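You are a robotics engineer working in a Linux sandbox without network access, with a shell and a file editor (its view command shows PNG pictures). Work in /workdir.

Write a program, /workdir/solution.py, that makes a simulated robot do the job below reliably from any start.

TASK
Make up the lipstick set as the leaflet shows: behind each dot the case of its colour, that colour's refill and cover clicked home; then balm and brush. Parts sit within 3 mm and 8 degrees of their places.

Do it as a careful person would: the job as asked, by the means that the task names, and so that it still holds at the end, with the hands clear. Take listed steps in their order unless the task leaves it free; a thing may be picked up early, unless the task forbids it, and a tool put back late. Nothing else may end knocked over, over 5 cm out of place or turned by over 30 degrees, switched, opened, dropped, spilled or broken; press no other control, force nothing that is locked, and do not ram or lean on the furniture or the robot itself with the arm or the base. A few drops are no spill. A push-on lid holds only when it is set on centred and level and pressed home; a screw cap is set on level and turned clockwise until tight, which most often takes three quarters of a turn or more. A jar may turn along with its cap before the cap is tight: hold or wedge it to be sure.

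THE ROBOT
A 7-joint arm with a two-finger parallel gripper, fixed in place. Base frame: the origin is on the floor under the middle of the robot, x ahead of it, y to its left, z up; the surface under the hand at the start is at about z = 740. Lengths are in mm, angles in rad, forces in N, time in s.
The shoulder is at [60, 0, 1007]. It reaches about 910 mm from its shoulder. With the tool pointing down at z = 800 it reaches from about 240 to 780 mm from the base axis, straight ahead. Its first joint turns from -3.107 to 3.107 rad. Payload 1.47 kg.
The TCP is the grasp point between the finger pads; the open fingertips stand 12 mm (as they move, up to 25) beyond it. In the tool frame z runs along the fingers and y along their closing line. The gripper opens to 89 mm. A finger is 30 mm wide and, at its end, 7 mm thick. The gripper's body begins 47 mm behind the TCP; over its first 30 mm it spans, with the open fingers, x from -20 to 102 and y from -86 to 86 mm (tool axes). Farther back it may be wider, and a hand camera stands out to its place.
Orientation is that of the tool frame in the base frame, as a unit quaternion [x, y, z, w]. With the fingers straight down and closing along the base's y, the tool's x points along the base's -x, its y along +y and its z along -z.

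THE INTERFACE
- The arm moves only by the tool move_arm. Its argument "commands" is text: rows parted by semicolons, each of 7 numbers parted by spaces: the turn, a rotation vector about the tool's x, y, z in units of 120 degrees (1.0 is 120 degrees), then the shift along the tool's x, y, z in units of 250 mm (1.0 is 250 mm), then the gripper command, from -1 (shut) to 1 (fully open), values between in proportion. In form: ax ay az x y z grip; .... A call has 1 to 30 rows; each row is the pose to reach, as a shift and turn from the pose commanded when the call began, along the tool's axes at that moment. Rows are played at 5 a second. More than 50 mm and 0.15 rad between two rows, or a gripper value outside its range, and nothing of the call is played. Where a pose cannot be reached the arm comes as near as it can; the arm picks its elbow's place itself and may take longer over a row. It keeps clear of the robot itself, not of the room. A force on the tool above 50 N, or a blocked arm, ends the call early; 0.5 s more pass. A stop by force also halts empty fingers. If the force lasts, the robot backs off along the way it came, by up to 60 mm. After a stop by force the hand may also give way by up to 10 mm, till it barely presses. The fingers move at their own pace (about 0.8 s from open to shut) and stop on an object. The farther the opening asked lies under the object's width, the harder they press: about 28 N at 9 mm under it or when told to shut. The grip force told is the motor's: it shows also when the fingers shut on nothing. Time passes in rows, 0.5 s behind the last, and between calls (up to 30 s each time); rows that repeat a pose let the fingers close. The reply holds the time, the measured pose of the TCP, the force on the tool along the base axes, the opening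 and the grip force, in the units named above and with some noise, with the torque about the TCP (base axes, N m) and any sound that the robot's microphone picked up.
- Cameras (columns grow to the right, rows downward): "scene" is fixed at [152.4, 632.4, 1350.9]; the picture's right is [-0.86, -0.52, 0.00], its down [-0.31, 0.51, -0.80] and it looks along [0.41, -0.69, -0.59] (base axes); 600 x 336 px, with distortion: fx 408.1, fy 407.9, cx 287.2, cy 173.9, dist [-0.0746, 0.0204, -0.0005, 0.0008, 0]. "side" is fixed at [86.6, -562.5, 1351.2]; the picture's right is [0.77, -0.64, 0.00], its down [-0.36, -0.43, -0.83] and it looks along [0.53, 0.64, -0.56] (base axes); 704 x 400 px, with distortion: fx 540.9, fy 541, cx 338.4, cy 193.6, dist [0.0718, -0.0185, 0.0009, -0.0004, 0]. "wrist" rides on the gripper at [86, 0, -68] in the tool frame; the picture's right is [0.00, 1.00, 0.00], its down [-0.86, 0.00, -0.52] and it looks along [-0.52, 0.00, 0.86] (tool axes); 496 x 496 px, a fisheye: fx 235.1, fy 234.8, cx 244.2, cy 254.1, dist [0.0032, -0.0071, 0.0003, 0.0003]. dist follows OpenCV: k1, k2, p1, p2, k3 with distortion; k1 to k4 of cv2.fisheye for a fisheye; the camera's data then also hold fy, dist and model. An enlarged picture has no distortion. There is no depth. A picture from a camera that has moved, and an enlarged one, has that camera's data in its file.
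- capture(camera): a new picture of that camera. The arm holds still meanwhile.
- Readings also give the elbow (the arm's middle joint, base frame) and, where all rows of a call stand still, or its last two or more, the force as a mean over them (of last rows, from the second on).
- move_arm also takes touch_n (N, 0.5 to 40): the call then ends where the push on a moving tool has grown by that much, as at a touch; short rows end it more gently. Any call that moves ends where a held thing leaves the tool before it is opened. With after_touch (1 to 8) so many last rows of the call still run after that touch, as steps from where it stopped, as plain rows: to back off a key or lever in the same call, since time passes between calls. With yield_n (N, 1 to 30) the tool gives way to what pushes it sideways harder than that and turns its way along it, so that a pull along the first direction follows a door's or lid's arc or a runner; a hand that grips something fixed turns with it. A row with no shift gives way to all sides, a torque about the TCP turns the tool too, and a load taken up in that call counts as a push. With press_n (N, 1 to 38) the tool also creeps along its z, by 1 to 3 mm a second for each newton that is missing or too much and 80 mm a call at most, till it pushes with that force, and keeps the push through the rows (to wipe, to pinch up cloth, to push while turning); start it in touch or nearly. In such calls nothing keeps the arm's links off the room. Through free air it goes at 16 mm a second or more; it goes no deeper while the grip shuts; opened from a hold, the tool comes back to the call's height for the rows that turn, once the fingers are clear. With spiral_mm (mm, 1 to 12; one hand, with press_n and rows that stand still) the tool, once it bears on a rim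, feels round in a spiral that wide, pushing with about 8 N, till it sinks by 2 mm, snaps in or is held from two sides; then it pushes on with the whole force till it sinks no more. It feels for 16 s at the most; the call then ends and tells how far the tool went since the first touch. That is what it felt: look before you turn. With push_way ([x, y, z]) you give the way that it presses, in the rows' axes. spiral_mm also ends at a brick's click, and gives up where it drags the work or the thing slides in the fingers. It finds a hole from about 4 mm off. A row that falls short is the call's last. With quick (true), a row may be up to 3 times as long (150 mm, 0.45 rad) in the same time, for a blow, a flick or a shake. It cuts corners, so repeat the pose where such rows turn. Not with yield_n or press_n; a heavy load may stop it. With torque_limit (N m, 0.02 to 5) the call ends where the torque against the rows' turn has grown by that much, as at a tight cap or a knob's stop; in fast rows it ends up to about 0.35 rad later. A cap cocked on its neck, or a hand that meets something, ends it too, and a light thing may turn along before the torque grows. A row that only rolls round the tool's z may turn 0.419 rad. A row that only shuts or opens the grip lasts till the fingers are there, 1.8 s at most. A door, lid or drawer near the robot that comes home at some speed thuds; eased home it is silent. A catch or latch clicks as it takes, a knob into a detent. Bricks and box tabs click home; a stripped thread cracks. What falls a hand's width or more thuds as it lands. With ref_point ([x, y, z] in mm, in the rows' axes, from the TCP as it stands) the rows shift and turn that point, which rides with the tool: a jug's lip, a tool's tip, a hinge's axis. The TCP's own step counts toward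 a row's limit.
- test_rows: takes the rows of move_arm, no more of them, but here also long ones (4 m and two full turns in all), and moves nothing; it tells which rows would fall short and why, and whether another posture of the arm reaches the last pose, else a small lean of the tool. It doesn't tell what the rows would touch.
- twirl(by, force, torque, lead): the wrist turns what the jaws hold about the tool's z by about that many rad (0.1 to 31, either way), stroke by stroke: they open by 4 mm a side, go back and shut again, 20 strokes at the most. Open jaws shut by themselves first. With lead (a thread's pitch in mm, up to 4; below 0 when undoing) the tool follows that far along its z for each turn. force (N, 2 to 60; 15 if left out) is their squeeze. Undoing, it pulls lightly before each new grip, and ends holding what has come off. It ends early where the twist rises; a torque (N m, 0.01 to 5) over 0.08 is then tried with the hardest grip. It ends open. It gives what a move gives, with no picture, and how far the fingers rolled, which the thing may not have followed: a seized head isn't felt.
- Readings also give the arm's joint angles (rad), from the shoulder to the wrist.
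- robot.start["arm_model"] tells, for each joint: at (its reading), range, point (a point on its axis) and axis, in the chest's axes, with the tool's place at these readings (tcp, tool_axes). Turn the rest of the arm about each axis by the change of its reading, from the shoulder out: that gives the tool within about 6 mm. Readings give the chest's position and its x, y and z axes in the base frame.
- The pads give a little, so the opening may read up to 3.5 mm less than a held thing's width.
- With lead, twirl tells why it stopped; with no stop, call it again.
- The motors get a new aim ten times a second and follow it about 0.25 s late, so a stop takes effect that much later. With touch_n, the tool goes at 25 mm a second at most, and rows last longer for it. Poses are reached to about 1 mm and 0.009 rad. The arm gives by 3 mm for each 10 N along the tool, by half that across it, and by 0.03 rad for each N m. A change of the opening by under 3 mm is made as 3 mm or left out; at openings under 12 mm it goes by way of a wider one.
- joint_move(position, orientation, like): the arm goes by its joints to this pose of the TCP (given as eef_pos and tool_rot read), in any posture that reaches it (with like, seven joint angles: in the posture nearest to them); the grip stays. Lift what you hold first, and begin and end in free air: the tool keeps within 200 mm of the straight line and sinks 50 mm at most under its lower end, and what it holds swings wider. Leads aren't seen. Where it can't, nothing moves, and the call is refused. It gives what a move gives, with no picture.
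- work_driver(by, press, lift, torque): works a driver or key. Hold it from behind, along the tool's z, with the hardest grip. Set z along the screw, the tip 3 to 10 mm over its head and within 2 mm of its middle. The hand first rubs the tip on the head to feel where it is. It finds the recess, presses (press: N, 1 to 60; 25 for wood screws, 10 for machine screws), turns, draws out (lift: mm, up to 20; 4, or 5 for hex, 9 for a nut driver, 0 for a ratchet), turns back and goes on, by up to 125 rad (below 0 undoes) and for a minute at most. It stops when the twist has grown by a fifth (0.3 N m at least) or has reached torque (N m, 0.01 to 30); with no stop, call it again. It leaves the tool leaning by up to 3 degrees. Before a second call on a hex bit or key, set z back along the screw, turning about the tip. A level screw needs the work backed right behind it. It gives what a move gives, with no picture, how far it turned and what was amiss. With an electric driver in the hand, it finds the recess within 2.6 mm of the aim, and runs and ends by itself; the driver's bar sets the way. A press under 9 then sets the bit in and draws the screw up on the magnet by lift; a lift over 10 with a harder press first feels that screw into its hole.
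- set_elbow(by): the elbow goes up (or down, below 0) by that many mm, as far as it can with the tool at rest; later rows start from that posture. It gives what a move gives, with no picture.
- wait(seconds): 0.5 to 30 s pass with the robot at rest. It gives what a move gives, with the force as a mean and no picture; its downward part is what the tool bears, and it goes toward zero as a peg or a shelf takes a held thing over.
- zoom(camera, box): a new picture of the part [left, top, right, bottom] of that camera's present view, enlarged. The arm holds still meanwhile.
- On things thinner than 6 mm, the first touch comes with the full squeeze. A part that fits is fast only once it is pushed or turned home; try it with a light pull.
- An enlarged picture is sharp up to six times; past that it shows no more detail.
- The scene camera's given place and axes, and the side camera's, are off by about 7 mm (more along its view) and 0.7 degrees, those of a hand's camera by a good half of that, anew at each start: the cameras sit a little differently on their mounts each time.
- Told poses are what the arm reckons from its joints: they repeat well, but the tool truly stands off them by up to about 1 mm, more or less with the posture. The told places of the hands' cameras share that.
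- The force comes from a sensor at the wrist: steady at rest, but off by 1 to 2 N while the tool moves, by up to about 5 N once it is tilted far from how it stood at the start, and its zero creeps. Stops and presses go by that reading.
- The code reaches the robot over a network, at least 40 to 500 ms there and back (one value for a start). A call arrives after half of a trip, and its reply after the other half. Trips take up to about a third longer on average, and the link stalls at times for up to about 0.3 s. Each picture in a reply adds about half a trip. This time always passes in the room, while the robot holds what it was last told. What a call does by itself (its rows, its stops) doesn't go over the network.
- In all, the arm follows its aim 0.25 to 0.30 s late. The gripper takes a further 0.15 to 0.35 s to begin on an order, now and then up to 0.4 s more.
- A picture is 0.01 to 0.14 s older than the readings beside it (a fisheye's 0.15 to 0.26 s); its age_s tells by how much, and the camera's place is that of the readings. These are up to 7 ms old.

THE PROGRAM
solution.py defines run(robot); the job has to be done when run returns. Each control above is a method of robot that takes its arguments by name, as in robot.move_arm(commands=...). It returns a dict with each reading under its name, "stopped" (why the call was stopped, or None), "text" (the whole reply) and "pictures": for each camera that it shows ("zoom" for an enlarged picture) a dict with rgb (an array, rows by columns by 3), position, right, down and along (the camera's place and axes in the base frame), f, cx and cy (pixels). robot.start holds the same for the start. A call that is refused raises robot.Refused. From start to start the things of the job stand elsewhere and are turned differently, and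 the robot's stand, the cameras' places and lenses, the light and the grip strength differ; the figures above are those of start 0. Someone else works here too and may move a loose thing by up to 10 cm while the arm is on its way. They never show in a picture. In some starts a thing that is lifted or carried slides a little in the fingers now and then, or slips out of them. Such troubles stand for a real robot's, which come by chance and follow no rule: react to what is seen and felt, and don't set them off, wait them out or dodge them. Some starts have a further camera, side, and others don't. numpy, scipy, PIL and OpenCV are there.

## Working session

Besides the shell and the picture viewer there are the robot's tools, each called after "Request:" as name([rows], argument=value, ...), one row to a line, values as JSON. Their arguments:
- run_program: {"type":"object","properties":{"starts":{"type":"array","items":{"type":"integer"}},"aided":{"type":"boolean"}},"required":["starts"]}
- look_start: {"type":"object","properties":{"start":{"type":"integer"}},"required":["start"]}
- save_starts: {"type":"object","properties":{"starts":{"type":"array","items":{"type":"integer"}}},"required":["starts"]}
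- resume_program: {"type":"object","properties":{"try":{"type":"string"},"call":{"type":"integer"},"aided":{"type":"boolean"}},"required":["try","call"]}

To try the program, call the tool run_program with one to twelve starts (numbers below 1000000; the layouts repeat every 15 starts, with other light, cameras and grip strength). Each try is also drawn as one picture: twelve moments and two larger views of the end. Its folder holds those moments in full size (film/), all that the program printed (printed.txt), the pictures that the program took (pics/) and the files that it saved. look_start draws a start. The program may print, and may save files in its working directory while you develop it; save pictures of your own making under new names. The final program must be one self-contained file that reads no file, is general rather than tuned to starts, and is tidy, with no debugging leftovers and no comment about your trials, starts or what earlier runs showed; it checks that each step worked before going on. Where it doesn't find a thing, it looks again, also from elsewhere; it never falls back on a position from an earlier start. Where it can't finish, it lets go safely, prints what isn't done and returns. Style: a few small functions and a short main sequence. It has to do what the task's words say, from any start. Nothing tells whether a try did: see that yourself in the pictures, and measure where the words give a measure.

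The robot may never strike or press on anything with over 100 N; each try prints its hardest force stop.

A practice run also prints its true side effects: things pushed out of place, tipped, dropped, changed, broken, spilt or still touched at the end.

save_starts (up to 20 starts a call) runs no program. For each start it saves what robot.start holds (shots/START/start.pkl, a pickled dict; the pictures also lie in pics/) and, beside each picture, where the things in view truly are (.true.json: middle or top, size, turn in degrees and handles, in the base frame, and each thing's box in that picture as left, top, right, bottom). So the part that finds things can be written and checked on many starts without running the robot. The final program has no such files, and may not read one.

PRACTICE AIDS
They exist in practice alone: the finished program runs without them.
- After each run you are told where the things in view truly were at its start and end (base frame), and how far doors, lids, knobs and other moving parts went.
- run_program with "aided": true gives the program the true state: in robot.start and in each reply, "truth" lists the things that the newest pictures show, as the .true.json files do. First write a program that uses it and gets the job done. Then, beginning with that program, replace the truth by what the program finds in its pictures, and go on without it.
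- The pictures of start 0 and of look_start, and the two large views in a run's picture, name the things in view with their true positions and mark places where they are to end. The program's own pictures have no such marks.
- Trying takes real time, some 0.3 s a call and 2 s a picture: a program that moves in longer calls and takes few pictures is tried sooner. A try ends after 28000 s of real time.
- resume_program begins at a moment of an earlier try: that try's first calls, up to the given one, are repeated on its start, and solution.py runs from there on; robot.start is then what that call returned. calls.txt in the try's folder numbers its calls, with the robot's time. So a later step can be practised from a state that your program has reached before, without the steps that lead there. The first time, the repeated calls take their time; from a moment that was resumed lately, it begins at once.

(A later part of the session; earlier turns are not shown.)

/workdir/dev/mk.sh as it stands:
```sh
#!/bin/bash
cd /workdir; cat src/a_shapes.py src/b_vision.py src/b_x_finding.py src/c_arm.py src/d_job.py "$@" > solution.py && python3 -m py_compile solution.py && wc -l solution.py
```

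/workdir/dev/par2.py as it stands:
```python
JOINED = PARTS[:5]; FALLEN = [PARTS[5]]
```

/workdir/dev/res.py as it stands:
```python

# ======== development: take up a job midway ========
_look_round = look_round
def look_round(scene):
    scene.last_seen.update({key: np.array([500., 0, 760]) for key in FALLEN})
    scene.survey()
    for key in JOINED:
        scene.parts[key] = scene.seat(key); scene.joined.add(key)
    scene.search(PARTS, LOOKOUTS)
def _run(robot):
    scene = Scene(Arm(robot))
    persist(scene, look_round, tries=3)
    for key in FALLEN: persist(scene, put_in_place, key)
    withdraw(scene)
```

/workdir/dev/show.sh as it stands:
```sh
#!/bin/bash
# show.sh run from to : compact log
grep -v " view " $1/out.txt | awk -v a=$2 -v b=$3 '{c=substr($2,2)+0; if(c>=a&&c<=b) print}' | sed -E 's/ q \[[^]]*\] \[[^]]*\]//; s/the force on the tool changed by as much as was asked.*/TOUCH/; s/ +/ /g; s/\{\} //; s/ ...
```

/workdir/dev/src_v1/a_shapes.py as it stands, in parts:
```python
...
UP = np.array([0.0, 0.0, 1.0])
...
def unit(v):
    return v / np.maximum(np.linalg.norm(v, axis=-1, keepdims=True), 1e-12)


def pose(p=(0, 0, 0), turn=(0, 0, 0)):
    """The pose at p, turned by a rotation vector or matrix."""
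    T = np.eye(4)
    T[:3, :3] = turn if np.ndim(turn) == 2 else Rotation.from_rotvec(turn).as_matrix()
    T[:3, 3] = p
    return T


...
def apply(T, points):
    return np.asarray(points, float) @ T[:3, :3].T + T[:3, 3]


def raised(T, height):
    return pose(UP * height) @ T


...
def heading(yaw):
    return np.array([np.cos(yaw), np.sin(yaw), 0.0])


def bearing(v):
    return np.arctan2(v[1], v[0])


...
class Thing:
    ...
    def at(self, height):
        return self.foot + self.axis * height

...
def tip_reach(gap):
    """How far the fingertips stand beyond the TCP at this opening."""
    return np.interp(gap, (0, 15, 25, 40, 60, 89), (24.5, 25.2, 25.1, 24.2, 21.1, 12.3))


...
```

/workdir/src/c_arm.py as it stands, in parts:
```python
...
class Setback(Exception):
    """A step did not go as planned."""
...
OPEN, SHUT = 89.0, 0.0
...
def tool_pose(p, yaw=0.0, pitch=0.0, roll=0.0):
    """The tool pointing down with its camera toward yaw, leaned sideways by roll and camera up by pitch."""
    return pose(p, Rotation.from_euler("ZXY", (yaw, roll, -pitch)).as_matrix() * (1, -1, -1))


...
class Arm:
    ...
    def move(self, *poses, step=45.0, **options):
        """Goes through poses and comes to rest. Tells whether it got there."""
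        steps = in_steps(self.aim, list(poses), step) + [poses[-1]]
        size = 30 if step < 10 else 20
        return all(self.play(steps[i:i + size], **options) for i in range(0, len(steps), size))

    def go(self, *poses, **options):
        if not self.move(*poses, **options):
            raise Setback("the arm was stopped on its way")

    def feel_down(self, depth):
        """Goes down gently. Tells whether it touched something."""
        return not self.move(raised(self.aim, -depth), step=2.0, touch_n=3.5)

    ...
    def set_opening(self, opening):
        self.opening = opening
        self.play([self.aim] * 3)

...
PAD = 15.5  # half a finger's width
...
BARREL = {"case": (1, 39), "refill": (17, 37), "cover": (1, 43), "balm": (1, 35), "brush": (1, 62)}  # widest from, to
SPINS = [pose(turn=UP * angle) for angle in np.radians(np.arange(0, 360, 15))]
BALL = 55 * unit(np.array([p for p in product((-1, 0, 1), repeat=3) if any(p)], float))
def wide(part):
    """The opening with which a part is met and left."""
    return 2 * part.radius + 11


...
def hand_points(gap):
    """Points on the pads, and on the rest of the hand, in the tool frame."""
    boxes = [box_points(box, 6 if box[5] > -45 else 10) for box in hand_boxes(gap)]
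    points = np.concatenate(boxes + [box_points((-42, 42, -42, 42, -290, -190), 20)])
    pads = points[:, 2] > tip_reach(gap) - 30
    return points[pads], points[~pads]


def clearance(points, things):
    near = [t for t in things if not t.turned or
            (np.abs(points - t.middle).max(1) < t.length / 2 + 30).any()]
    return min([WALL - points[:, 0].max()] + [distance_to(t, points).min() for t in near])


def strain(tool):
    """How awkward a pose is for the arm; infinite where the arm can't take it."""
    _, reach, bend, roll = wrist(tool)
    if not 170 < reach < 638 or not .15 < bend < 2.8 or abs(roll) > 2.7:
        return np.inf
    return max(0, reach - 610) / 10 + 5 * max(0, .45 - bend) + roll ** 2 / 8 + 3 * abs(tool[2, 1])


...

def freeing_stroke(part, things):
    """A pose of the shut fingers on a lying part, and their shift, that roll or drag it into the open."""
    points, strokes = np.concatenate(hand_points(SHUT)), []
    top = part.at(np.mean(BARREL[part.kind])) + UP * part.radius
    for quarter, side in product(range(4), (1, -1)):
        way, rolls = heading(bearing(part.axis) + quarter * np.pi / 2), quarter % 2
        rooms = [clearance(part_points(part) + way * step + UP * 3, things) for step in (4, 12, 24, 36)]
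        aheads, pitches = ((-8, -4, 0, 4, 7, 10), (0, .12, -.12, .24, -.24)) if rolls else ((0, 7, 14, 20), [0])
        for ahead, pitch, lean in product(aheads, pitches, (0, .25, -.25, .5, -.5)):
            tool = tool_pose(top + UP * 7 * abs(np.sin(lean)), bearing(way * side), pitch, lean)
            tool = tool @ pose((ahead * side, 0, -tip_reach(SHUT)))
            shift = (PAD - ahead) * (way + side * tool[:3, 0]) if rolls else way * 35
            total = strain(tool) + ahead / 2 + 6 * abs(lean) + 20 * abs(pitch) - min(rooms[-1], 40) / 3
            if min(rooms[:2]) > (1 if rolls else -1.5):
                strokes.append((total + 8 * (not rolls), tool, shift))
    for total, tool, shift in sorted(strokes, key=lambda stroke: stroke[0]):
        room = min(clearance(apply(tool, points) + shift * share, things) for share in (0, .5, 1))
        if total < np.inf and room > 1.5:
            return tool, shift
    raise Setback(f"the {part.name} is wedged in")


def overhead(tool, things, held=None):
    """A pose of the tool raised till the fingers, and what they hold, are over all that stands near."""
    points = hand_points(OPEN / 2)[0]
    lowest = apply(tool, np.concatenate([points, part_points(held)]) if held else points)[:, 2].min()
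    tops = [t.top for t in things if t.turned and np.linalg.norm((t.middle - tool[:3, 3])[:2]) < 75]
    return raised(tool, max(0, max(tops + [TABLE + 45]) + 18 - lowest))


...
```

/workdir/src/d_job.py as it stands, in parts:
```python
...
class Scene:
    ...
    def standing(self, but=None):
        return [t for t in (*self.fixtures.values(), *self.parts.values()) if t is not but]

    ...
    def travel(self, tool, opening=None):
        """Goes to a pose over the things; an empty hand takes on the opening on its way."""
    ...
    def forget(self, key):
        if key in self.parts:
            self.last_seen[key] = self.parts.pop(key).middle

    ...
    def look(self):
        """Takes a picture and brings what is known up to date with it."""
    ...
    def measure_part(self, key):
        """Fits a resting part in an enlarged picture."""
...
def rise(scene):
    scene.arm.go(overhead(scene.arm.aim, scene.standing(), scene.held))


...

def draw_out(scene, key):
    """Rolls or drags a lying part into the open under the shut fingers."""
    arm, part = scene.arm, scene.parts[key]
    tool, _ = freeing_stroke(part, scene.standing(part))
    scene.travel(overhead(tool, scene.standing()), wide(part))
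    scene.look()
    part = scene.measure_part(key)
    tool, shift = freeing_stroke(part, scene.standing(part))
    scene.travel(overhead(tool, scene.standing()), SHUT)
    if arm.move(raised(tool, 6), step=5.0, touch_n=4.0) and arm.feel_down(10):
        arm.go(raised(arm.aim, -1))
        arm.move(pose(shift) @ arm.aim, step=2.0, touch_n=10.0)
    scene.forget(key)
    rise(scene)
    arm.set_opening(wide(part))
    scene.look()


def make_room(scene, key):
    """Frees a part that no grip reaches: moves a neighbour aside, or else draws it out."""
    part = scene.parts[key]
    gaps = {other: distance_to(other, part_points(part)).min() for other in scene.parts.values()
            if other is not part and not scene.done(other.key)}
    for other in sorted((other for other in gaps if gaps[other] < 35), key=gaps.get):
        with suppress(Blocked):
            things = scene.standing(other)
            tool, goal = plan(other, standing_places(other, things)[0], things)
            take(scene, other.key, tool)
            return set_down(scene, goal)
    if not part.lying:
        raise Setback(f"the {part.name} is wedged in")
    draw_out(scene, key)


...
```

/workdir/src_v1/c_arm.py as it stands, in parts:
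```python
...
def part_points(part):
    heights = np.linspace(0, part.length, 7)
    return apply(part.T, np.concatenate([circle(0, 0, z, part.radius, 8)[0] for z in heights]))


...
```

```bash
cd /workdir; python3 - <<'E'
import re
p='src/c_arm.py'; s=open(p).read()
a=s.index('def freeing_stroke'); b=s.index('def overhead')
s=s[:a]+'''def rolling_strokes(part, way):
    """Poses of the shut fingers on a lying part, with their costs and the shifts that roll it one way."""
    top = part.at(np.mean(BARREL[part.kind])) + UP * part.radius
    for side, ahead, pitch, lean in product((1, -1), (-8, -4, 0, 4, 7, 10), (0, .12, -.12, .24, -.24), LEANS):
        tool = tool_pose(top + UP * 7 * abs(np.sin(lean)), bearing(way * side), pitch, lean)
        tool = tool @ pose((ahead * side, 0, -tip_reach(SHUT)))
        yield ahead / 2 + 6 * abs(lean) + 20 * abs(pitch), tool, (PAD - ahead) * (way + side * tool[:3, 0])


def pushing_strokes(part, way):
    """Poses of the shut fingers behind a lying part, with their costs and the shifts that push it one way."""
    behind = part.middle - way * (part.length / 2 + PAD + 4)
    for side, lean, length in product((1, -1), LEANS, (45, 30, 18)):
        tool = tool_pose(behind + UP * 7 * abs(np.sin(lean)), bearing(way * side), 0, lean)
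        yield 12 - length / 5 + 6 * abs(lean), tool @ pose((0, 0, -tip_reach(SHUT))), way * length


def freeing_stroke(part, things):
    """A pose of the shut fingers, and their shift, that bring a lying part into the open."""
    points, options = np.concatenate(hand_points(SHUT)), []
    for quarter, (strokes, least) in enumerate(2 * [(pushing_strokes, -1.5), (rolling_strokes, 1)]):
        way = heading(bearing(part.axis) + quarter * np.pi / 2)
        rooms = [clearance(part_points(part) + way * step + UP * 3, things) for step in (4, 12, 36)]
        if min(rooms[:2]) > least:
            options += [(extra + strain(tool) - min(rooms[2], 40) / 3, tool, shift)
                        for extra, tool, shift in strokes(part, way)]
    for total, tool, shift in sorted(options, key=lambda option: option[0]):
        room = min(clearance(apply(tool, points) + shift * share, things) for share in (0, .5, 1))
        if total < np.inf and room > 1.5:
            return tool, shift
    raise Setback(f"the {part.name} is wedged in")


'''+s[b:]
s=s.replace('''SPINS = [''','''LEANS = (0, .25, -.25, .5, -.5)
SPINS = [''')
open(p,'w').write(s)
p='src/d_job.py'; s=open(p).read()
old=s[s.index('def draw_out'):s.index('def make_room')]
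new='''def draw_out(scene, key):
    """Rolls or pushes a lying part into the open with the shut fingers."""
    arm, part = scene.arm, scene.parts[key]
    tool, _ = freeing_stroke(part, scene.standing(part))
    scene.travel(overhead(tool, scene.standing()), wide(part))
    scene.look()
    part = scene.measure_part(key)
    tool, shift = freeing_stroke(part, scene.standing(part))
    on_top = apply(tool, (0, 0, tip_reach(SHUT)))[2] > part.top - 2
    scene.travel(overhead(tool, scene.standing()), SHUT)
    if arm.move(raised(tool, 6 * on_top), step=5.0, touch_n=4.0):
        if on_top:
            arm.feel_down(11)
            arm.go(raised(arm.aim, -1))
        arm.move(pose(shift) @ arm.aim, step=2.0, touch_n=10.0)
    scene.forget(key)
    rise(scene)
    arm.set_opening(wide(part))
    scene.look()


'''
s=s.replace(old,new)
open(p,'w').write(s)
E
dev/mk.sh dev/log.py dev/par2.py dev/res.py; cat dev/t12.py
```

```text
1833 solution.py
exec(open('/workdir/dev/t.py').read())
for a in sys.argv[1:]:
    run,c,kind,col=a.split(':')
    d=[d for d in load(run) if d['calls']>int(c)][0]; v,things,held=logged(d)
    p=[t for t in things if t.key==(kind,col)][0]; things.remove(p); t0=time.time()
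    try: tool,shift=freeing_stroke(p,things); print(p.middle,p.axis,tool[:3,3],np.degrees(tool_angles(tool)),shift,time.time()-t0)
    except Setback as e:
        print(e,time.time()-t0)
        for q in range(4):
            way=heading(bearing(p.axis)+q*np.pi/2); print(way,np.array([clearance(part_points(p)+way*s+UP*3,things) for s in (0,4,12,24,36)]))
```

```bash
cd /workdir; python3 - <<'E'
p='src/d_job.py'; s=open(p).read()
s=s.replace("    on_top = apply(tool, (0, 0, tip_reach(SHUT)))[2] > part.top - 2\n","    on_top = abs(unit(shift) @ part.axis) < .5\n")
open(p,'w').write(s)
E
dev/mk.sh dev/log.py dev/par2.py dev/res.py; cat dev/t.py | head -30; python3 dev/t12.py 029_start117:43:refill:orange; grep -n "no grip" runs/028_start115/out.txt | head -3
```

```text
1833 solution.py
import pickle,time,sys,glob
for f in sorted(glob.glob('/workdir/src/[a-d]_*.py')): exec(compile(open(f).read(),f,'exec'))
np.set_printoptions(precision=2,suppress=True,linewidth=170)
def draw(view,things,scale=1,col=(0,255,0),others=None):
    im=cv2.resize(view.picture['rgb'][:,:,::-1],None,fx=scale,fy=scale,interpolation=cv2.INTER_CUBIC)
    for t in things:
        if t is None: continue
        P,_=outline(view,t,[o for o in (others or things) if o is not t and o is not None]+view.hand)
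        for u in view.project(P): cv2.circle(im,tuple((((u+.5)*scale-.5)*16).astype(int)),8,col,-1,cv2.LINE_AA,4)
    return im
def tile(ims,n,name):
    h,w=ims[0].shape[:2]; ims=[cv2.resize(i,(w,h),interpolation=cv2.INTER_AREA) for i in ims]
    while len(ims)%n: ims.append(ims[0]*0)
    cv2.imwrite(name,np.vstack([np.hstack(ims[i:i+n]) for i in range(0,len(ims),n)]))
def mkview(l,cam):
    c=l[4]; Rc=Rotation.from_matrix(np.column_stack([c['right'],c['down'],c['along']])).as_matrix()
    return View(c,pose(l[1],Rc@NOMINAL_MOUNT[:3,:3].T),l[3],cam)
WANT=[(k,c) for c in COLOURS for k in ('case','refill','cover')]+[('balm',''),('brush','')]
def tname(p): return {'balm':'lip balm pot','brush':'lip brush'}.get(p.kind,f'{p.colour} lipstick {p.kind}')
def load(run):
    V=pickle.load(open(f'/workdir/runs/{run}/views.pkl','rb'))
    return V
def logged(d):
    pic=dict(d['pic']); pic['rgb']=cv2.imdecode(pic['rgb'],1)
    v=View(pic,d['tool'],d['gap'],Camera(d['mount'],d['grey']))
    things=[Thing(k,T,c) for k,T,c in d['things']]
    held=d['held'] and Thing(d['held'][0],d['tool']@d['held'][1],d['held'][2])
    return v,things,held
52: 611.5 c35 SETBACK no grip reaches the pink refill
67: 639.8 c46 SETBACK no grip reaches the pink refill
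83: 672.4 c58 SETBACK no grip reaches the pink refillTraceback (most recent call last):
  File "/workdir/dev/t12.py", line 5, in <module>
    p=[t for t in things if t.key==(kind,col)][0]; things.remove(p); t0=time.time()
      ~~~~~~~~~~~~~~~~~~~~~~~~~~~~~~~~~~~~~~~~^^^
IndexError: list index out of range
```

```bash
cd /workdir; python3 dev/t12.py 029_start117:42:refill:orange 028_start115:34:refill:pink 028_start115:36:refill:pink
```

```text
the orange refill is wedged in 0.31589269638061523
[ 0.96 -0.28  0.  ] [-0.71  0.14  1.82  4.36  7.5 ]
[0.28 0.96 0.  ] [ -0.71  -4.62 -11.   -13.34 -13.34]
[-0.96  0.28  0.  ] [-0.71 -1.55 -3.24 -5.77 -8.31]
[-0.28 -0.96  0.  ] [ -0.71   3.2   -2.37 -11.   -11.  ]
[774.58 152.32 748.  ] [-0.17  0.99  0.  ] [770.78 163.2  781.07] [-170.44  -13.75   28.65] [-37.54  -8.58  -4.07] 0.3432478904724121
[774.58 152.32 748.  ] [-0.17  0.99  0.  ] [770.78 163.2  781.07] [-170.44  -13.75   28.65] [-37.54  -8.58  -4.07] 0.355316162109375
```

```bash
cd /workdir; python3 - <<'E'
p='src/c_arm.py'; s=open(p).read()
a=s.index('def pushing_strokes'); b=s.index('def freeing_stroke')
s=s[:a]+'''def pushing_strokes(part, way):
    """Poses of the shut fingers behind a lying part, with their costs and the shifts that push it one way."""
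    for side, aside, turn, lean in product((1, -1), (0, 4, -4, 8, -8), (0, .3, -.3, .6, -.6), LEANS):
        end = part.middle - way * (part.length / 2 + 4) + aside * np.cross(UP, way)
        tool = tool_pose(end + UP * 7 * abs(np.sin(lean)), bearing(way * side) + turn, 0, lean)
        tool = tool @ pose((-PAD * side, 0, -tip_reach(SHUT)))
        for length in (45, 30, 18):
            yield 12 - length / 5 + abs(aside) / 2 + 4 * abs(turn) + 6 * abs(lean), tool, way * length


'''+s[b:]
open(p,'w').write(s)
E
python3 dev/t12.py 029_start117:42:refill:orange 028_start115:34:refill:pink
```

```text
[589.95 -67.82 748.  ] [ 0.96 -0.28  0.  ] [545.7  -73.19 773.47] [17.82 -0.   14.32] [28.76 -8.55  0.  ] 2.8379411697387695
[774.58 152.32 748.  ] [-0.17  0.99  0.  ] [770.78 163.2  781.07] [-170.44  -13.75   28.65] [-37.54  -8.58  -4.07] 0.5831255912780762
```

```bash
cd /workdir; dev/mk.sh dev/log.py dev/par2.py dev/res.py
```

```text
1835 solution.py
```

Request:
resume_program(try="027_start117", call=407, aided=true)

```text
start 117: the program ran to its end; ended at 1171 s after 108 calls; force stops 0; side effects: none; picture: runs/030_start117/film.png
truly, at the start (base frame, mm): lipstick stand middle [496.0, 8.0, 755.0], turned -4.0 degrees; red lipstick case middle [470.0, 348.0, 760.0], turned -76.0 degrees; pink lipstick case middle [529.0, 161.0, 760.0], turned -115.0 degrees; orange lipstick case middle [456.0, 307.0, 760.0], turned -84.0 degrees; purple lipstick case middle [578.0, 209.0, 760.0], turned 113.0 degrees; lip brush middle [490.0, -289.0, 795.0], turned -124.0 degrees; lip balm pot middle [443.0, 113.0, 758.0], turned -32.0 degrees; red lipstick refill middle [574.0, -164.0, 775.0], turned -124.0 degrees; red lipstick cover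 middle [698.0, 171.0, 762.0], turned -59.0 degrees; pink lipstick refill middle [518.0, -247.0, 775.0], turned -124.0 degrees; pink lipstick cover middle [661.0, 271.0, 750.0], turned 65.0 degrees; orange lipstick refill middle [602.0, -123.0, 775.0], turned -124.0 degrees; orange lipstick cover middle [603.0, 118.0, 762.0], turned -97.0 degrees; purple lipstick refill middle [546.0, -206.0, 775.0], turned -124.0 degrees; purple lipstick cover middle [630.0, 325.0, 762.0], turned -51.0 degrees
truly, at the end (base frame, mm): lipstick stand middle [496.0, 8.0, 755.0], turned -4.0 degrees; red lipstick case middle [421.0, -1.0, 772.0], turned 168.0 degrees; pink lipstick case middle [471.0, -5.0, 772.0], turned 63.0 degrees; orange lipstick case middle [520.0, -8.0, 772.0], turned -126.0 degrees; purple lipstick case middle [570.0, -12.0, 772.0], turned -144.0 degrees; lip brush middle [490.0, -289.0, 795.0], turned -124.0 degrees; lip balm pot middle [420.0, 181.0, 758.0], turned 62.0 degrees; red lipstick refill middle [574.0, -164.0, 775.0], turned -124.0 degrees; red lipstick cover middle [698.0, 171.0, 762.0], turned -59.0 degrees; pink lipstick refill middle [518.0, -247.0, 775.0], turned -124.0 degrees; pink lipstick cover middle [661.0, 271.0, 750.0], turned 65.0 degrees; orange lipstick refill middle [520.0, -8.0, 803.0], turned -48.0 degrees; orange lipstick cover middle [603.0, 118.0, 762.0], turned -97.0 degrees; purple lipstick refill middle [570.0, -12.0, 803.0], turned 70.0 degrees; purple lipstick cover middle [630.0, 325.0, 762.0], turned -51.0 degrees; refill holder middle [546.0, -206.0, 752.0], turned -124.0 degrees
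c35 no grip reaches the orange refill
clock 1170 cpu 40 views 40
```

```bash
cd /workdir; dev/mk.sh dev/log.py; awk 'length>120{print FILENAME": "FNR}' src/*.py; cat dev/stats.py
```

```text
1820 solution.py
import re,sys,glob
for f in sorted(sum((glob.glob(f'/workdir/runs/{a}/out.txt') for a in sys.argv[1:]),[])):
    out=[];cur=None
    for l in open(f):
        m=re.search(r'== PLAN (.*?) \[.*?(seat|\(\'->)',l)
        if m: cur=[''.join(w[:2] for w in m[1].split()),'' if m[2]=='seat' else '~']; out.append(cur)
        elif cur is None: continue
        elif ' mouth ' in l: cur[1]+='.'
        elif 'spiral_mm' in l: cur[1]+='S' if 'stopped in' in l else 'X'
        elif ' pressed ' in l: cur[1]+='%.0f'%float(l.split()[3])+('' if 'snap' in l else '?')
        elif 'SETBACK' in l: cur[1]+='!'+l.split()[1]
    print(f.split('/')[-2],' '.join(a+b for a,b in out))
```

Request:
run_program(starts=[113,118,119,120,121,122,123,124])

```text
start 113: the program ran to its end; ended at 687 s after 459 calls; force stops 0; side effects: none; picture: runs/031_start113/film.png
truly, at the start (base frame, mm): lipstick stand middle [447.0, -128.0, 755.0], turned 112.0 degrees; red lipstick case middle [493.0, 208.0, 760.0], turned -58.0 degrees; pink lipstick case middle [400.0, 23.0, 760.0], turned 125.0 degrees; orange lipstick case middle [403.0, 247.0, 760.0], turned -91.0 degrees; purple lipstick case middle [626.0, 13.0, 760.0], turned -87.0 degrees; lip brush middle [616.0, -483.0, 795.0], turned -68.0 degrees; lip balm pot middle [745.0, -299.0, 758.0], turned 36.0 degrees; red lipstick refill middle [559.0, -344.0, 775.0], turned -68.0 degrees; red lipstick cover middle [545.0, 102.0, 762.0], turned -103.0 degrees; pink lipstick refill middle [597.0, -437.0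, 775.0], turned -68.0 degrees; pink lipstick cover middle [565.0, 210.0, 762.0], turned -51.0 degrees; orange lipstick refill middle [633.0, -161.0, 748.0], turned -119.0 degrees; orange lipstick cover middle [634.0, -68.0, 750.0], turned -13.0 degrees; purple lipstick refill middle [578.0, -391.0, 775.0], turned -68.0 degrees; purple lipstick cover middle [615.0, 236.0, 762.0], turned -86.0 degrees; leaflet middle [794.0, 11.0, 873.0], turned -90.0 degrees
truly, at the end (base frame, mm): lipstick stand middle [447.0, -128.0, 755.0], turned 112.0 degrees; red lipstick case middle [488.0, -192.0, 772.0], turned -117.0 degrees; pink lipstick case middle [470.0, -145.0, 772.0], turned 108.0 degrees; orange lipstick case middle [451.0, -99.0, 772.0], turned -151.0 degrees; purple lipstick case middle [431.0, -53.0, 772.0], turned -103.0 degrees; lip brush middle [438.0, -186.0, 802.0], turned 7.0 degrees; lip balm pot middle [403.0, -92.0, 770.0], turned 96.0 degrees; red lipstick refill middle [488.0, -192.0, 803.0], turned -67.0 degrees; red lipstick cover middle [488.0, -192.0, 815.0], turned -148.0 degrees; pink lipstick refill middle [470.0, -145.0, 803.0], turned -38.0 degrees; pink lipstick cover middle [470.0, -145.0, 815.0], turned -110.0 degrees; orange lipstick refill middle [451.0, -99.0, 803.0], turned 105.0 degrees; orange lipstick cover middle [451.0, -99.0, 815.0], turned -121.0 degrees; purple lipstick refill middle [431.0, -53.0, 803.0], turned -52.0 degrees; purple lipstick cover middle [431.0, -53.0, 815.0], turned -127.0 degrees; leaflet middle [794.0, 11.0, 873.0], turned -90.0 degrees
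The set is made up.
clock 687 cpu 73 views 128

start 118: the program ran to its end; ended at 670 s after 437 calls; force stops 0; side effects: none; picture: runs/031_start118/film.png
truly, at the start (base frame, mm): lipstick stand middle [458.0, -10.0, 755.0], turned 173.0 degrees; red lipstick case middle [492.0, 174.0, 760.0], turned -79.0 degrees; pink lipstick case middle [566.0, 95.0, 760.0], turned -94.0 degrees; orange lipstick case middle [549.0, 352.0, 760.0], turned -94.0 degrees; purple lipstick case middle [411.0, 214.0, 760.0], turned -56.0 degrees; lip brush middle [667.0, -403.0, 795.0], turned -76.0 degrees; lip balm pot middle [416.0, -218.0, 758.0], turned 38.0 degrees; red lipstick refill middle [630.0, -258.0, 775.0], turned -76.0 degrees; red lipstick cover middle [618.0, 218.0, 762.0], turned -61.0 degrees; pink lipstick refill middle [666.0, -469.0, 748.0], turned -128.0 degrees; pink lipstick cover middle [494.0, 294.0, 762.0], turned -56.0 degrees; orange lipstick refill middle [618.0, -210.0, 775.0], turned -76.0 degrees; orange lipstick cover middle [636.0, 99.0, 762.0], turned -118.0 degrees; purple lipstick refill middle [643.0, -307.0, 775.0], turned -76.0 degrees; purple lipstick cover middle [663.0, 373.0, 750.0], turned 6.0 degrees
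truly, at the end (base frame, mm): lipstick stand middle [458.0, -10.0, 755.0], turned 173.0 degrees; red lipstick case middle [534.0, -6.0, 772.0], turned -93.0 degrees; pink lipstick case middle [485.0, 0.0, 772.0], turned -108.0 degrees; orange lipstick case middle [434.0, 6.0, 772.0], turned -124.0 degrees; purple lipstick case middle [385.0, 13.0, 772.0], turned -86.0 degrees; lip brush middle [503.0, -46.0, 802.0], turned -1.0 degrees; lip balm pot middle [405.0, -32.0, 770.0], turned -21.0 degrees; red lipstick refill middle [534.0, -6.0, 803.0], turned -46.0 degrees; red lipstick cover middle [534.0, -6.0, 815.0], turned -76.0 degrees; pink lipstick refill middle [485.0, 0.0, 803.0], turned 71.0 degrees; pink lipstick cover middle [485.0, 0.0, 815.0], turned -85.0 degrees; orange lipstick refill middle [434.0, 6.0, 803.0], turned -46.0 degrees; orange lipstick cover middle [434.0, 6.0, 815.0], turned -133.0 degrees; purple lipstick refill middle [385.0, 13.0, 803.0], turned -46.0 degrees; purple lipstick cover middle [385.0, 13.0, 815.0], turned 87.0 degrees; leaflet middle [833.0, 87.0, 873.0], turned -81.0 degrees
c318 joint_move was refused: it found no way there; nothing moved
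c318 joint_move was refused: it found no way there; nothing moved
c318 joint_move was refused: it found no way there; nothing moved
The set is made up.
clock 670 cpu 82 views 121

start 119: the program ran to its end; ended at 775 s after 437 calls; force stops 0; side effects: none; picture: runs/031_start119/film.png
truly, at the start (base frame, mm): lipstick stand middle [418.0, 59.0, 755.0], turned -114.0 degrees; red lipstick case middle [588.0, 158.0, 760.0], turned -11.0 degrees; pink lipstick case middle [536.0, -33.0, 760.0], turned -89.0 degrees; orange lipstick case middle [465.0, 221.0, 760.0], turned 89.0 degrees; purple lipstick case middle [576.0, 110.0, 760.0], turned 10.0 degrees; lip brush middle [650.0, -493.0, 795.0], turned -93.0 degrees; lip balm pot middle [512.0, -259.0, 758.0], turned 100.0 degrees; red lipstick refill middle [657.0, -343.0, 775.0], turned -93.0 degrees; red lipstick cover middle [570.0, 55.0, 750.0], turned 105.0 degrees; pink lipstick refill middle [652.0, -443.0, 775.0], turned -93.0 degrees; pink lipstick cover middle [708.0, 111.0, 762.0], turned -105.0 degrees; orange lipstick refill middle [623.0, -172.0, 748.0], turned -19.0 degrees; orange lipstick cover middle [706.0, -60.0, 762.0], turned -62.0 degrees; purple lipstick refill middle [655.0, -393.0, 775.0], turned -93.0 degrees; purple lipstick cover middle [644.0, 147.0, 762.0], turned -89.0 degrees
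truly, at the end (base frame, mm): lipstick stand middle [418.0, 59.0, 755.0], turned -114.0 degrees; red lipstick case middle [436.0, 133.0, 772.0], turned 5.0 degrees; pink lipstick case middle [415.0, 87.0, 772.0], turned -58.0 degrees; orange lipstick case middle [395.0, 42.0, 772.0], turned 89.0 degrees; purple lipstick case middle [374.0, -4.0, 772.0], turned -49.0 degrees; lip brush middle [465.0, 92.0, 802.0], turned 57.0 degrees; lip balm pot middle [423.0, 2.0, 770.0], turned 100.0 degrees; red lipstick refill middle [436.0, 133.0, 803.0], turned -33.0 degrees; red lipstick cover middle [436.0, 133.0, 815.0], turned 135.0 degrees; pink lipstick refill middle [415.0, 87.0, 803.0], turned 12.0 degrees; pink lipstick cover middle [415.0, 87.0, 815.0], turned -120.0 degrees; orange lipstick refill middle [395.0, 42.0, 803.0], turned -20.0 degrees; orange lipstick cover middle [395.0, 42.0, 815.0], turned 13.0 degrees; purple lipstick refill middle [374.0, -4.0, 803.0], turned -33.0 degrees; purple lipstick cover middle [374.0, -4.0, 815.0], turned -89.0 degrees; leaflet middle [855.0, 2.0, 873.0], turned -93.0 degrees
The set is made up.
clock 775 cpu 84 views 124

start 120: the program ran to its end; ended at 690 s after 441 calls; force stops 0; side effects: none; picture: runs/031_start120/film.png
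truly, at the start (base frame, mm): lipstick stand middle [530.0, 31.0, 755.0], turned 160.0 degrees; red lipstick case middle [626.0, 161.0, 760.0], turned -65.0 degrees; pink lipstick case middle [534.0, 150.0, 760.0], turned -81.0 degrees; orange lipstick case middle [536.0, 300.0, 760.0], turned -88.0 degrees; purple lipstick case middle [698.0, 86.0, 760.0], turned 172.0 degrees; lip brush middle [569.0, -335.0, 795.0], turned -75.0 degrees; lip balm pot middle [692.0, 24.0, 758.0], turned -62.0 degrees; red lipstick refill middle [531.0, -189.0, 775.0], turned -75.0 degrees; red lipstick cover middle [659.0, 206.0, 750.0], turned -1.0 degrees; pink lipstick refill middle [556.0, -286.0, 775.0], turned -75.0 degrees; pink lipstick cover middle [585.0, 273.0, 762.0], turned -98.0 degrees; orange lipstick refill middle [647.0, -146.0, 748.0], turned 49.0 degrees; orange lipstick cover middle [565.0, 193.0, 762.0], turned -115.0 degrees; purple lipstick refill middle [544.0, -238.0, 775.0], turned -75.0 degrees; purple lipstick cover middle [575.0, 352.0, 750.0], turned -14.0 degrees
truly, at the end (base frame, mm): lipstick stand middle [530.0, 31.0, 755.0], turned 160.0 degrees; red lipstick case middle [605.0, 20.0, 772.0], turned -79.0 degrees; pink lipstick case middle [559.0, 36.0, 772.0], turned -96.0 degrees; orange lipstick case middle [512.0, 53.0, 772.0], turned -118.0 degrees; purple lipstick case middle [464.0, 69.0, 772.0], turned 157.0 degrees; lip brush middle [568.0, -13.0, 802.0], turned 15.0 degrees; lip balm pot middle [474.0, 22.0, 770.0], turned 13.0 degrees; red lipstick refill middle [605.0, 20.0, 803.0], turned -60.0 degrees; red lipstick cover middle [605.0, 20.0, 815.0], turned 86.0 degrees; pink lipstick refill middle [559.0, 36.0, 803.0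], turned -15.0 degrees; pink lipstick cover middle [559.0, 36.0, 815.0], turned -128.0 degrees; orange lipstick refill middle [512.0, 53.0, 803.0], turned 89.0 degrees; orange lipstick cover middle [512.0, 53.0, 815.0], turned -130.0 degrees; purple lipstick refill middle [464.0, 69.0, 803.0], turned -30.0 degrees; purple lipstick cover middle [464.0, 69.0, 815.0], turned 104.0 degrees; refill holder middle [542.0, -238.0, 752.0], turned -76.0 degrees
The set is made up.
clock 690 cpu 89 views 122

start 121: the program ran to its end; ended at 700 s after 460 calls; force stops 0; side effects: none; picture: runs/031_start121/film.png
truly, at the start (base frame, mm): lipstick stand middle [458.0, -12.0, 755.0], turned 97.0 degrees; red lipstick case middle [561.0, 323.0, 760.0], turned -64.0 degrees; pink lipstick case middle [441.0, 192.0, 760.0], turned 122.0 degrees; orange lipstick case middle [456.0, 323.0, 760.0], turned -81.0 degrees; purple lipstick case middle [522.0, 243.0, 760.0], turned 134.0 degrees; lip brush middle [609.0, -276.0, 795.0], turned -104.0 degrees; lip balm pot middle [635.0, 50.0, 758.0], turned 105.0 degrees; red lipstick refill middle [644.0, -131.0, 775.0], turned -104.0 degrees; red lipstick cover middle [565.0, 172.0, 750.0], turned 99.0 degrees; pink lipstick refill middle [615.0, -414.0, 748.0], turned -67.0 degrees; pink lipstick cover middle [604.0, 283.0, 762.0], turned -106.0 degrees; orange lipstick refill middle [656.0, -82.0, 775.0], turned -104.0 degrees; orange lipstick cover middle [638.0, 132.0, 750.0], turned -177.0 degrees; purple lipstick refill middle [632.0, -179.0, 775.0], turned -104.0 degrees; purple lipstick cover middle [667.0, 349.0, 762.0], turned -74.0 degrees; refill holder middle [632.0, -179.0, 752.0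], turned -104.0 degrees
truly, at the end (base frame, mm): lipstick stand middle [458.0, -12.0, 755.0], turned 97.0 degrees; red lipstick case middle [482.0, -85.0, 772.0], turned -147.0 degrees; pink lipstick case middle [476.0, -35.0, 772.0], turned 57.0 degrees; orange lipstick case middle [469.0, 14.0, 772.0], turned -172.0 degrees; purple lipstick case middle [463.0, 64.0, 772.0], turned 119.0 degrees; lip brush middle [435.0, -66.0, 802.0], turned -74.0 degrees; lip balm pot middle [424.0, 34.0, 770.0], turned 104.0 degrees; red lipstick refill middle [482.0, -85.0, 803.0], turned -134.0 degrees; red lipstick cover middle [482.0, -85.0, 815.0], turned 60.0 degrees; pink lipstick refill middle [476.0, -35.0, 803.0], turned -133.0 degrees; pink lipstick cover middle [476.0, -35.0, 815.0], turned 179.0 degrees; orange lipstick refill middle [469.0, 14.0, 803.0], turned -178.0 degrees; orange lipstick cover middle [469.0, 14.0, 815.0], turned -153.0 degrees; purple lipstick refill middle [463.0, 64.0, 803.0], turned -29.0 degrees; purple lipstick cover middle [463.0, 64.0, 815.0], turned -60.0 degrees; refill holder middle [631.0, -179.0, 752.0], turned -104.0 degrees
The set is made up.
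clock 700 cpu 91 views 127

start 122: the program ran to its end; ended at 778 s after 479 calls; force stops 0; side effects: none; picture: runs/031_start122/film.png
truly, at the start (base frame, mm): lipstick stand middle [587.0, 92.0, 755.0], turned -14.0 degrees; red lipstick case middle [576.0, 282.0, 760.0], turned -119.0 degrees; pink lipstick case middle [613.0, 203.0, 760.0], turned 91.0 degrees; orange lipstick case middle [579.0, 359.0, 760.0], turned -115.0 degrees; purple lipstick case middle [529.0, 291.0, 760.0], turned -54.0 degrees; lip brush middle [683.0, -353.0, 795.0], turned -111.0 degrees; lip balm pot middle [491.0, -191.0, 758.0], turned 101.0 degrees; red lipstick refill middle [737.0, -212.0, 775.0], turned -111.0 degrees; red lipstick cover middle [713.0, 259.0, 762.0], turned -98.0 degrees; pink lipstick refill middle [701.0, -306.0, 775.0], turned -111.0 degrees; pink lipstick cover middle [653.0, 307.0, 762.0], turned -125.0 degrees; orange lipstick refill middle [755.0, -166.0, 775.0], turned -111.0 degrees; orange lipstick cover middle [729.0, 184.0, 762.0], turned -94.0 degrees; purple lipstick refill middle [719.0, -259.0, 775.0], turned -111.0 degrees; purple lipstick cover middle [691.0, 411.0, 750.0], turned 71.0 degrees
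truly, at the end (base frame, mm): lipstick stand middle [587.0, 92.0, 755.0], turned -14.0 degrees; red lipstick case middle [511.0, 96.0, 772.0], turned -134.0 degrees; pink lipstick case middle [560.0, 84.0, 772.0], turned 91.0 degrees; orange lipstick case middle [609.0, 72.0, 772.0], turned -145.0 degrees; purple lipstick case middle [657.0, 60.0, 772.0], turned -69.0 degrees; lip brush middle [545.0, 132.0, 802.0], turned -5.0 degrees; lip balm pot middle [643.0, 107.0, 770.0], turned -154.0 degrees; red lipstick refill middle [511.0, 96.0, 803.0], turned -82.0 degrees; red lipstick cover middle [511.0, 96.0, 815.0], turned -95.0 degrees; pink lipstick refill middle [560.0, 84.0, 803.0], turned -21.0 degrees; pink lipstick cover middle [560.0, 84.0, 815.0], turned -140.0 degrees; orange lipstick refill middle [609.0, 72.0, 803.0], turned -96.0 degrees; orange lipstick cover middle [609.0, 72.0, 815.0], turned -108.0 degrees; purple lipstick refill middle [657.0, 60.0, 803.0], turned -96.0 degrees; purple lipstick cover middle [657.0, 60.0, 815.0], turned 143.0 degrees
c289 the arm was stopped on its way
The set is made up.
clock 778 cpu 82 views 129

start 123: the program ran to its end; ended at 737 s after 458 calls; force stops 0; side effects: none; picture: runs/031_start123/film.png
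truly, at the start (base frame, mm): lipstick stand middle [451.0, 17.0, 755.0], turned -15.0 degrees; red lipstick case middle [491.0, 280.0, 760.0], turned -85.0 degrees; pink lipstick case middle [607.0, 30.0, 760.0], turned -52.0 degrees; orange lipstick case middle [426.0, 316.0, 760.0], turned -59.0 degrees; purple lipstick case middle [429.0, 193.0, 760.0], turned -99.0 degrees; lip brush middle [448.0, -349.0, 795.0], turned -105.0 degrees; lip balm pot middle [663.0, -307.0, 758.0], turned -160.0 degrees; red lipstick refill middle [486.0, -204.0, 775.0], turned -105.0 degrees; red lipstick cover middle [506.0, 188.0, 750.0], turned 154.0 degrees; pink lipstick refill middle [461.0, -300.0, 775.0], turned -105.0 degrees; pink lipstick cover middle [555.0, 256.0, 762.0], turned -108.0 degrees; orange lipstick refill middle [621.0, -43.0, 748.0], turned 2.0 degrees; orange lipstick cover middle [591.0, 203.0, 762.0], turned -83.0 degrees; purple lipstick refill middle [474.0, -252.0, 775.0], turned -105.0 degrees; purple lipstick cover middle [743.0, 322.0, 762.0], turned -109.0 degrees; refill holder middle [474.0, -252.0, 752.0], turned -105.0 degrees
truly, at the end (base frame, mm): lipstick stand middle [451.0, 16.0, 755.0], turned -15.0 degrees; red lipstick case middle [375.0, 22.0, 772.0], turned -115.0 degrees; pink lipstick case middle [423.0, 9.0, 772.0], turned -51.0 degrees; orange lipstick case middle [471.0, -4.0, 772.0], turned -104.0 degrees; purple lipstick case middle [519.0, -16.0, 772.0], turned -129.0 degrees; lip brush middle [411.0, 58.0, 802.0], turned 15.0 degrees; lip balm pot middle [506.0, 31.0, 770.0], turned -55.0 degrees; red lipstick refill middle [375.0, 22.0, 803.0], turned -75.0 degrees; red lipstick cover middle [375.0, 22.0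, 815.0], turned 104.0 degrees; pink lipstick refill middle [423.0, 9.0, 803.0], turned -165.0 degrees; pink lipstick cover middle [423.0, 9.0, 815.0], turned -137.0 degrees; orange lipstick refill middle [471.0, -4.0, 803.0], turned -92.0 degrees; orange lipstick cover middle [471.0, -4.0, 815.0], turned -97.0 degrees; purple lipstick refill middle [519.0, -16.0, 803.0], turned -45.0 degrees; purple lipstick cover middle [519.0, -16.0, 815.0], turned 176.0 degrees; refill holder middle [473.0, -252.0, 752.0], turned -105.0 degrees
The set is made up.
clock 737 cpu 78 views 129

start 124: the program ran to its end; ended at 710 s after 429 calls; force stops 0; side effects: none; picture: runs/031_start124/film.png
truly, at the start (base frame, mm): lipstick stand middle [499.0, 4.0, 755.0], turned 166.0 degrees; red lipstick case middle [512.0, 229.0, 760.0], turned -74.0 degrees; pink lipstick case middle [647.0, 11.0, 760.0], turned -99.0 degrees; orange lipstick case middle [474.0, 185.0, 760.0], turned -95.0 degrees; purple lipstick case middle [599.0, 175.0, 760.0], turned -94.0 degrees; lip brush middle [615.0, -370.0, 795.0], turned -94.0 degrees; lip balm pot middle [495.0, -228.0, 758.0], turned 120.0 degrees; red lipstick refill middle [625.0, -220.0, 775.0], turned -94.0 degrees; red lipstick cover middle [679.0, 54.0, 762.0], turned -85.0 degrees; pink lipstick refill middle [618.0, -320.0, 775.0], turned -94.0 degrees; pink lipstick cover middle [688.0, 234.0, 762.0], turned -129.0 degrees; orange lipstick refill middle [629.0, -170.0, 775.0], turned -94.0 degrees; orange lipstick cover middle [639.0, 135.0, 762.0], turned -101.0 degrees; purple lipstick refill middle [622.0, -270.0, 775.0], turned -94.0 degrees; purple lipstick cover middle [569.0, 312.0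, 762.0], turned -98.0 degrees; refill holder middle [622.0, -270.0, 752.0], turned -94.0 degrees
truly, at the end (base frame, mm): lipstick stand middle [499.0, 4.0, 755.0], turned 166.0 degrees; red lipstick case middle [576.0, 0.0, 772.0], turned -104.0 degrees; pink lipstick case middle [528.0, 12.0, 772.0], turned -100.0 degrees; orange lipstick case middle [479.0, 23.0, 772.0], turned -125.0 degrees; purple lipstick case middle [430.0, 36.0, 772.0], turned -108.0 degrees; lip brush middle [541.0, -36.0, 802.0], turned 11.0 degrees; lip balm pot middle [444.0, -11.0, 770.0], turned 45.0 degrees; red lipstick refill middle [576.0, 0.0, 803.0], turned -79.0 degrees; red lipstick cover middle [576.0, 0.0, 815.0], turned -71.0 degrees; pink lipstick refill middle [528.0, 12.0, 803.0], turned -153.0 degrees; pink lipstick cover middle [528.0, 12.0, 815.0], turned -143.0 degrees; orange lipstick refill middle [479.0, 23.0, 803.0], turned -34.0 degrees; orange lipstick cover middle [479.0, 23.0, 815.0], turned -116.0 degrees; purple lipstick refill middle [430.0, 36.0, 803.0], turned -101.0 degrees; purple lipstick cover middle [430.0, 36.0, 815.0], turned -128.0 degrees; refill holder middle [621.0, -270.0, 752.0], turned -94.0 degrees
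c139 the arm was stopped on its way
The set is made up.
clock 710 cpu 79 views 120
```

```bash
cd /workdir; python3 dev/stats.py '031_*'; echo; dev/show.sh runs/031_start122 284 294 220; echo; dev/show.sh runs/031_start124 134 143 220; echo; grep -v " view " runs/031_start118/out.txt | awk '{c=substr($2,2)+0; if(c>=312&&c<=324) print}' | cut -c1-230; grep -c wait runs/031_*/calls.txt
```

```text
031_start113 puca..S orca. pica. reca.. pure.16 orre~ orre.15 pire.17 rere.16 puco.13 orco~ orco~ orco.14 pico.14 reco.14 ba. br.
031_start118 puca. orca.. pica.. reca. pure.17 orre.14 pire~ pire~ pire.13 rere.17 puco~ puco..12 orco!c318!c318!c318!c318!c320.14 pico.16 reco.17 ba. br.
031_start119 puca. orca.. pica. reca. pure.15 orre~ orre~ orre.15 pire.15 rere.15 puco.15 orco.14 pico.15 reco~ reco.15 ba. br.
031_start120 puca. orca. pica. reca..S pure.15 orre~ orre.18 pire.13 rere.15 puco~ puco.18 orco.14 pico.15 reco~ reco.14 ba. br.
031_start121 puca. orca. pica. reca. pure.15 orre.16 pire~ pire.15 rere.14 puco.13 orco~ orco~ orco.16 pico.16 reco~ reco.15 ba. br..
031_start122 puca.. orca. pica.. reca.. pure.15 orre.14 pire.15 rere.16 puco~ puco~ puco!c289 puco~ puco~ puco.14 orco.14 pico.13 reco.17 ba.. br.
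031_start123 puca..S orca.. pica.. reca. pure.14 orre~ orre~ orre.19 pire.16 rere.12 puco.14 orco.15 pico.16 reco~ reco.17 ba. br.
031_start124 puca. orca.. pica.. reca..S pure!c139 pure~ pure~ pure.16 orre.15 pire.14 rere.16 puco..16 orco.14 pico.14 reco.16 ba. br.

 458.9 c284 mv 2 [560.9 359.1 826.6] [30. -0.1 0.1] F [ 0. -0.3 -0.2] g 31.5 0.2 
 461.4 c285 mv 9 {touch_n: 4.0} [560.5 359. 789. ] [30. -0.1 0.1] F [ 0.1 -0.3 0. ] g 31.5 0.0 
 462.9 c286 mv 4 {touch_n: 3.5} [560.2 359.4 782.4] [30. 0. -0.4] F [ 0.1 -0.2 0.1] g 31.5 0.0 
 462.9 c286 forget (cover, purple)
 464.6 c287 mv 3 [560.3 359.5 782.6] [30. 0. -0.4] F [ 0.2 -0.3 0.2] g 20.9 27.3 
 466.0 c288 mv 3 [560.3 359.4 845.9] [30. 0. -0.4] F [ 0.1 -0.3 -0.4] g 20.9 28.0 
 467.9 c289 mv 11 [624.7 157.1 891.3] [ 9.9 0.3 -0. ] F [ 0.8 -0.8 -0.3] g 0.0 22.4 stopped in row 7: the held thing left the tool; the commanded pose is now the measured one thud
 467.9 c289 SETBACK the arm was stopped on its way
 473.6 c291 mv 2 [624.4 156.7 891.2] [10. 0.3 -0.1] F [ 0.1 -0.3 -0.2] g 31.9 0.1 
 473.6 c293 seen purple cover [580.03 220.49 750.5 ] [-0.84 -0.54 0. ] True [1148.39 0.86 0.86] 
 473.6 c293 == PLAN purple cover [580.03 220.49 750.5 ] [33. 0. -0.] (->, array([580. , 240. , 750.5]), array([-0.42, 0.91, 0. ])) cost 0.0
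 477.9 c294 mv 8 [580.1 220.5 825.7] [32.7 -0.1 0.1] F [ 0.1 -0.4 -0.2] g 31.9 0.1 

 231.7 c134 mv 2 [ 621.1 -269.2 843.6] [-60.1 0.1 -0.1] F [ 0.2 -0.3 -0.2] g 26.4 0.1 
 234.7 c135 mv 11 {touch_n: 4.0} [ 620.6 -269.6 798.3] [-60.1 0.1 -0.1] F [ 0.3 -0.2 -0.1] g 26.4 0.0 
 236.2 c136 mv 4 {touch_n: 3.5} [ 621. -270. 793.1] [-60.1 0.1 -0.1] F [0.4 0.1 0.3] g 26.4 0.1 
 236.2 c136 forget (refill, purple)
 238.2 c137 mv 3 [ 621. -270. 793.1] [-60.1 0.1 -0.1] F [0.5 0.1 0.2] g 15.5 24.8 
 239.7 c138 mv 3 [ 621.1 -269.9 865.9] [-60.1 0.1 -0.1] F [0.4 0. 0.2] g 15.5 25.4 
 242.4 c139 mv 13 [479.4 -44.7 866.8] [-15.9 0.1 0.2] F [0.7 0.1 0.2] g 0.0 20.6 stopped in row 9: the held thing left the tool; the commanded pose is now the measured one 
 242.4 c139 SETBACK the arm was stopped on its way
 247.9 c141 mv 2 [479.5 -44.9 866.7] [-15.9 0.1 0.1] F [ 0.3 -0.1 -0.1] g 26.7 0.1 
 247.9 c143 seen purple refill [480.59 -74.81 748. ] [-0.73 0.68 0. ] True [727.04 0.84 0.79] 
 247.9 c143 == PLAN purple refill [480.59 -74.81 748. ] [-43. 0. -0.] (->, array([ 420., -140., 748.]), array([0.36, 0.93, 0. ])) cost 3.4

 480.6 c312   seen orange cover [635.86  97.16 762.51] [0. 0. 1.] True [973.25   0.85   0.92] 
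 482.2 c313    mv 2 {} [636.   97.4 826.1] [14.9 -0.1  0.2] F [ 0.3 -0.1  0.3] g 32.0 0.1 q [ 2.6 -0.8 -2.2  1.7 -0.7  1.   0.3] [0.9 0.1]  
 484.6 c314    mv 9 {'touch_n': 4.0} [636.   97.5 789.1] [14.9  0.2 -0.1] F [0.3 0.1 0.4] g 32.0 0.0 q [ 2.6 -0.8 -2.3  1.7 -0.7  1.   0.4] [0.8 0.1]  
 486.0 c315    mv 4 {'touch_n': 3.5} [636.   97.4 783.2] [15.1  0.2 -0.1] F [ 0.1 -0.1  0.3] g 32.0 0.2 q [ 2.6 -0.8 -2.3  1.7 -0.7  1.   0.4] [0.8 0.1]  
 486.0 c315 forget ('cover', 'orange')
 487.9 c316    mv 3 {} [635.9  97.3 783.1] [14.9  0.2 -0.1] F [ 0.2 -0.1  0.4] g 20.5 25.8 q [ 2.6 -0.8 -2.3  1.7 -0.7  1.   0.4] [0.8 0.1]  
 489.2 c317    mv 3 {} [635.7  97.3 846.2] [15.1  0.3 -0.2] F [0.1 0.  0.1] g 20.5 25.7 q [ 2.6 -0.7 -2.2  1.7 -0.6  1.1  0.3] [0.9 0.1]  
 490.6 c318    mv 4 {} [635.8  97.  970.5] [15.1 -0.   0. ] F [ 0.4 -0.2  0.1] g 20.5 25.5 q [ 2.6 -0.6 -2.1  1.5 -0.5  1.3  0.2] [1.2 0.1]  
 490.6 c318 SETBACK joint_move was refused: it found no way there; nothing moved
 490.6 c318 SETBACK joint_move was refused: it found no way there; nothing moved
 490.6 c318 SETBACK joint_move was refused: it found no way there; nothing moved
 490.6 c318 SETBACK joint_move was refused: it found no way there; nothing moved
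 493.6 c319    mv 10 {} [ 540.6   -0.4 1080.2] [-0.1 -0.1  0.1] F [0.3 0.1 0. ] g 20.5 25.9 q [ 2.  -0.  -2.   1.7 -0.   1.4  0. ] [1.4 0. ]  
 494.7 c320    mv 2 {} [ 540.8   -0.3 1080.2] [-0.1 -0.1  0.1] F [0.3 0.3 0. ] g 20.5 25.3 q [ 2.  -0.  -2.   1.7 -0.   1.4  0. ] [ 1.4 -0. ]  
 494.7 c320 SETBACK joint_move was refused: it found no way there; nothing moved
 497.8 c321    mv 1 {} [540.1   0.5 999.4] [-0.1  0.1 -0.2] F [ 0.3 -0.3  0. ] g 20.5 25.4 q [ 3.  -0.  -3.   1.9 -0.   1.2  0. ] [ 1.2 -0. ]  
 500.3 c322    mv 9 {} [433.8   4.8 898.5] [0.3 0.  0.3] F [ 0.4 -0.1  0. ] g 20.5 25.8 q [ 2.4  0.3 -2.4  2.5  0.3  0.9 -0.2] [0.9 0. ]  
 500.3 c324 grip orange cover foot [-0.36 -0.   43.2 ] -> [-0.13  0.42 43.19] turn [-0.   0.1 -0. ] [730.37   0.8    0.85] 
runs/031_start113/calls.txt:0
runs/031_start118/calls.txt:0
runs/031_start119/calls.txt:0
runs/031_start120/calls.txt:0
runs/031_start121/calls.txt:0
runs/031_start122/calls.txt:1
runs/031_start123/calls.txt:0
runs/031_start124/calls.txt:1
```

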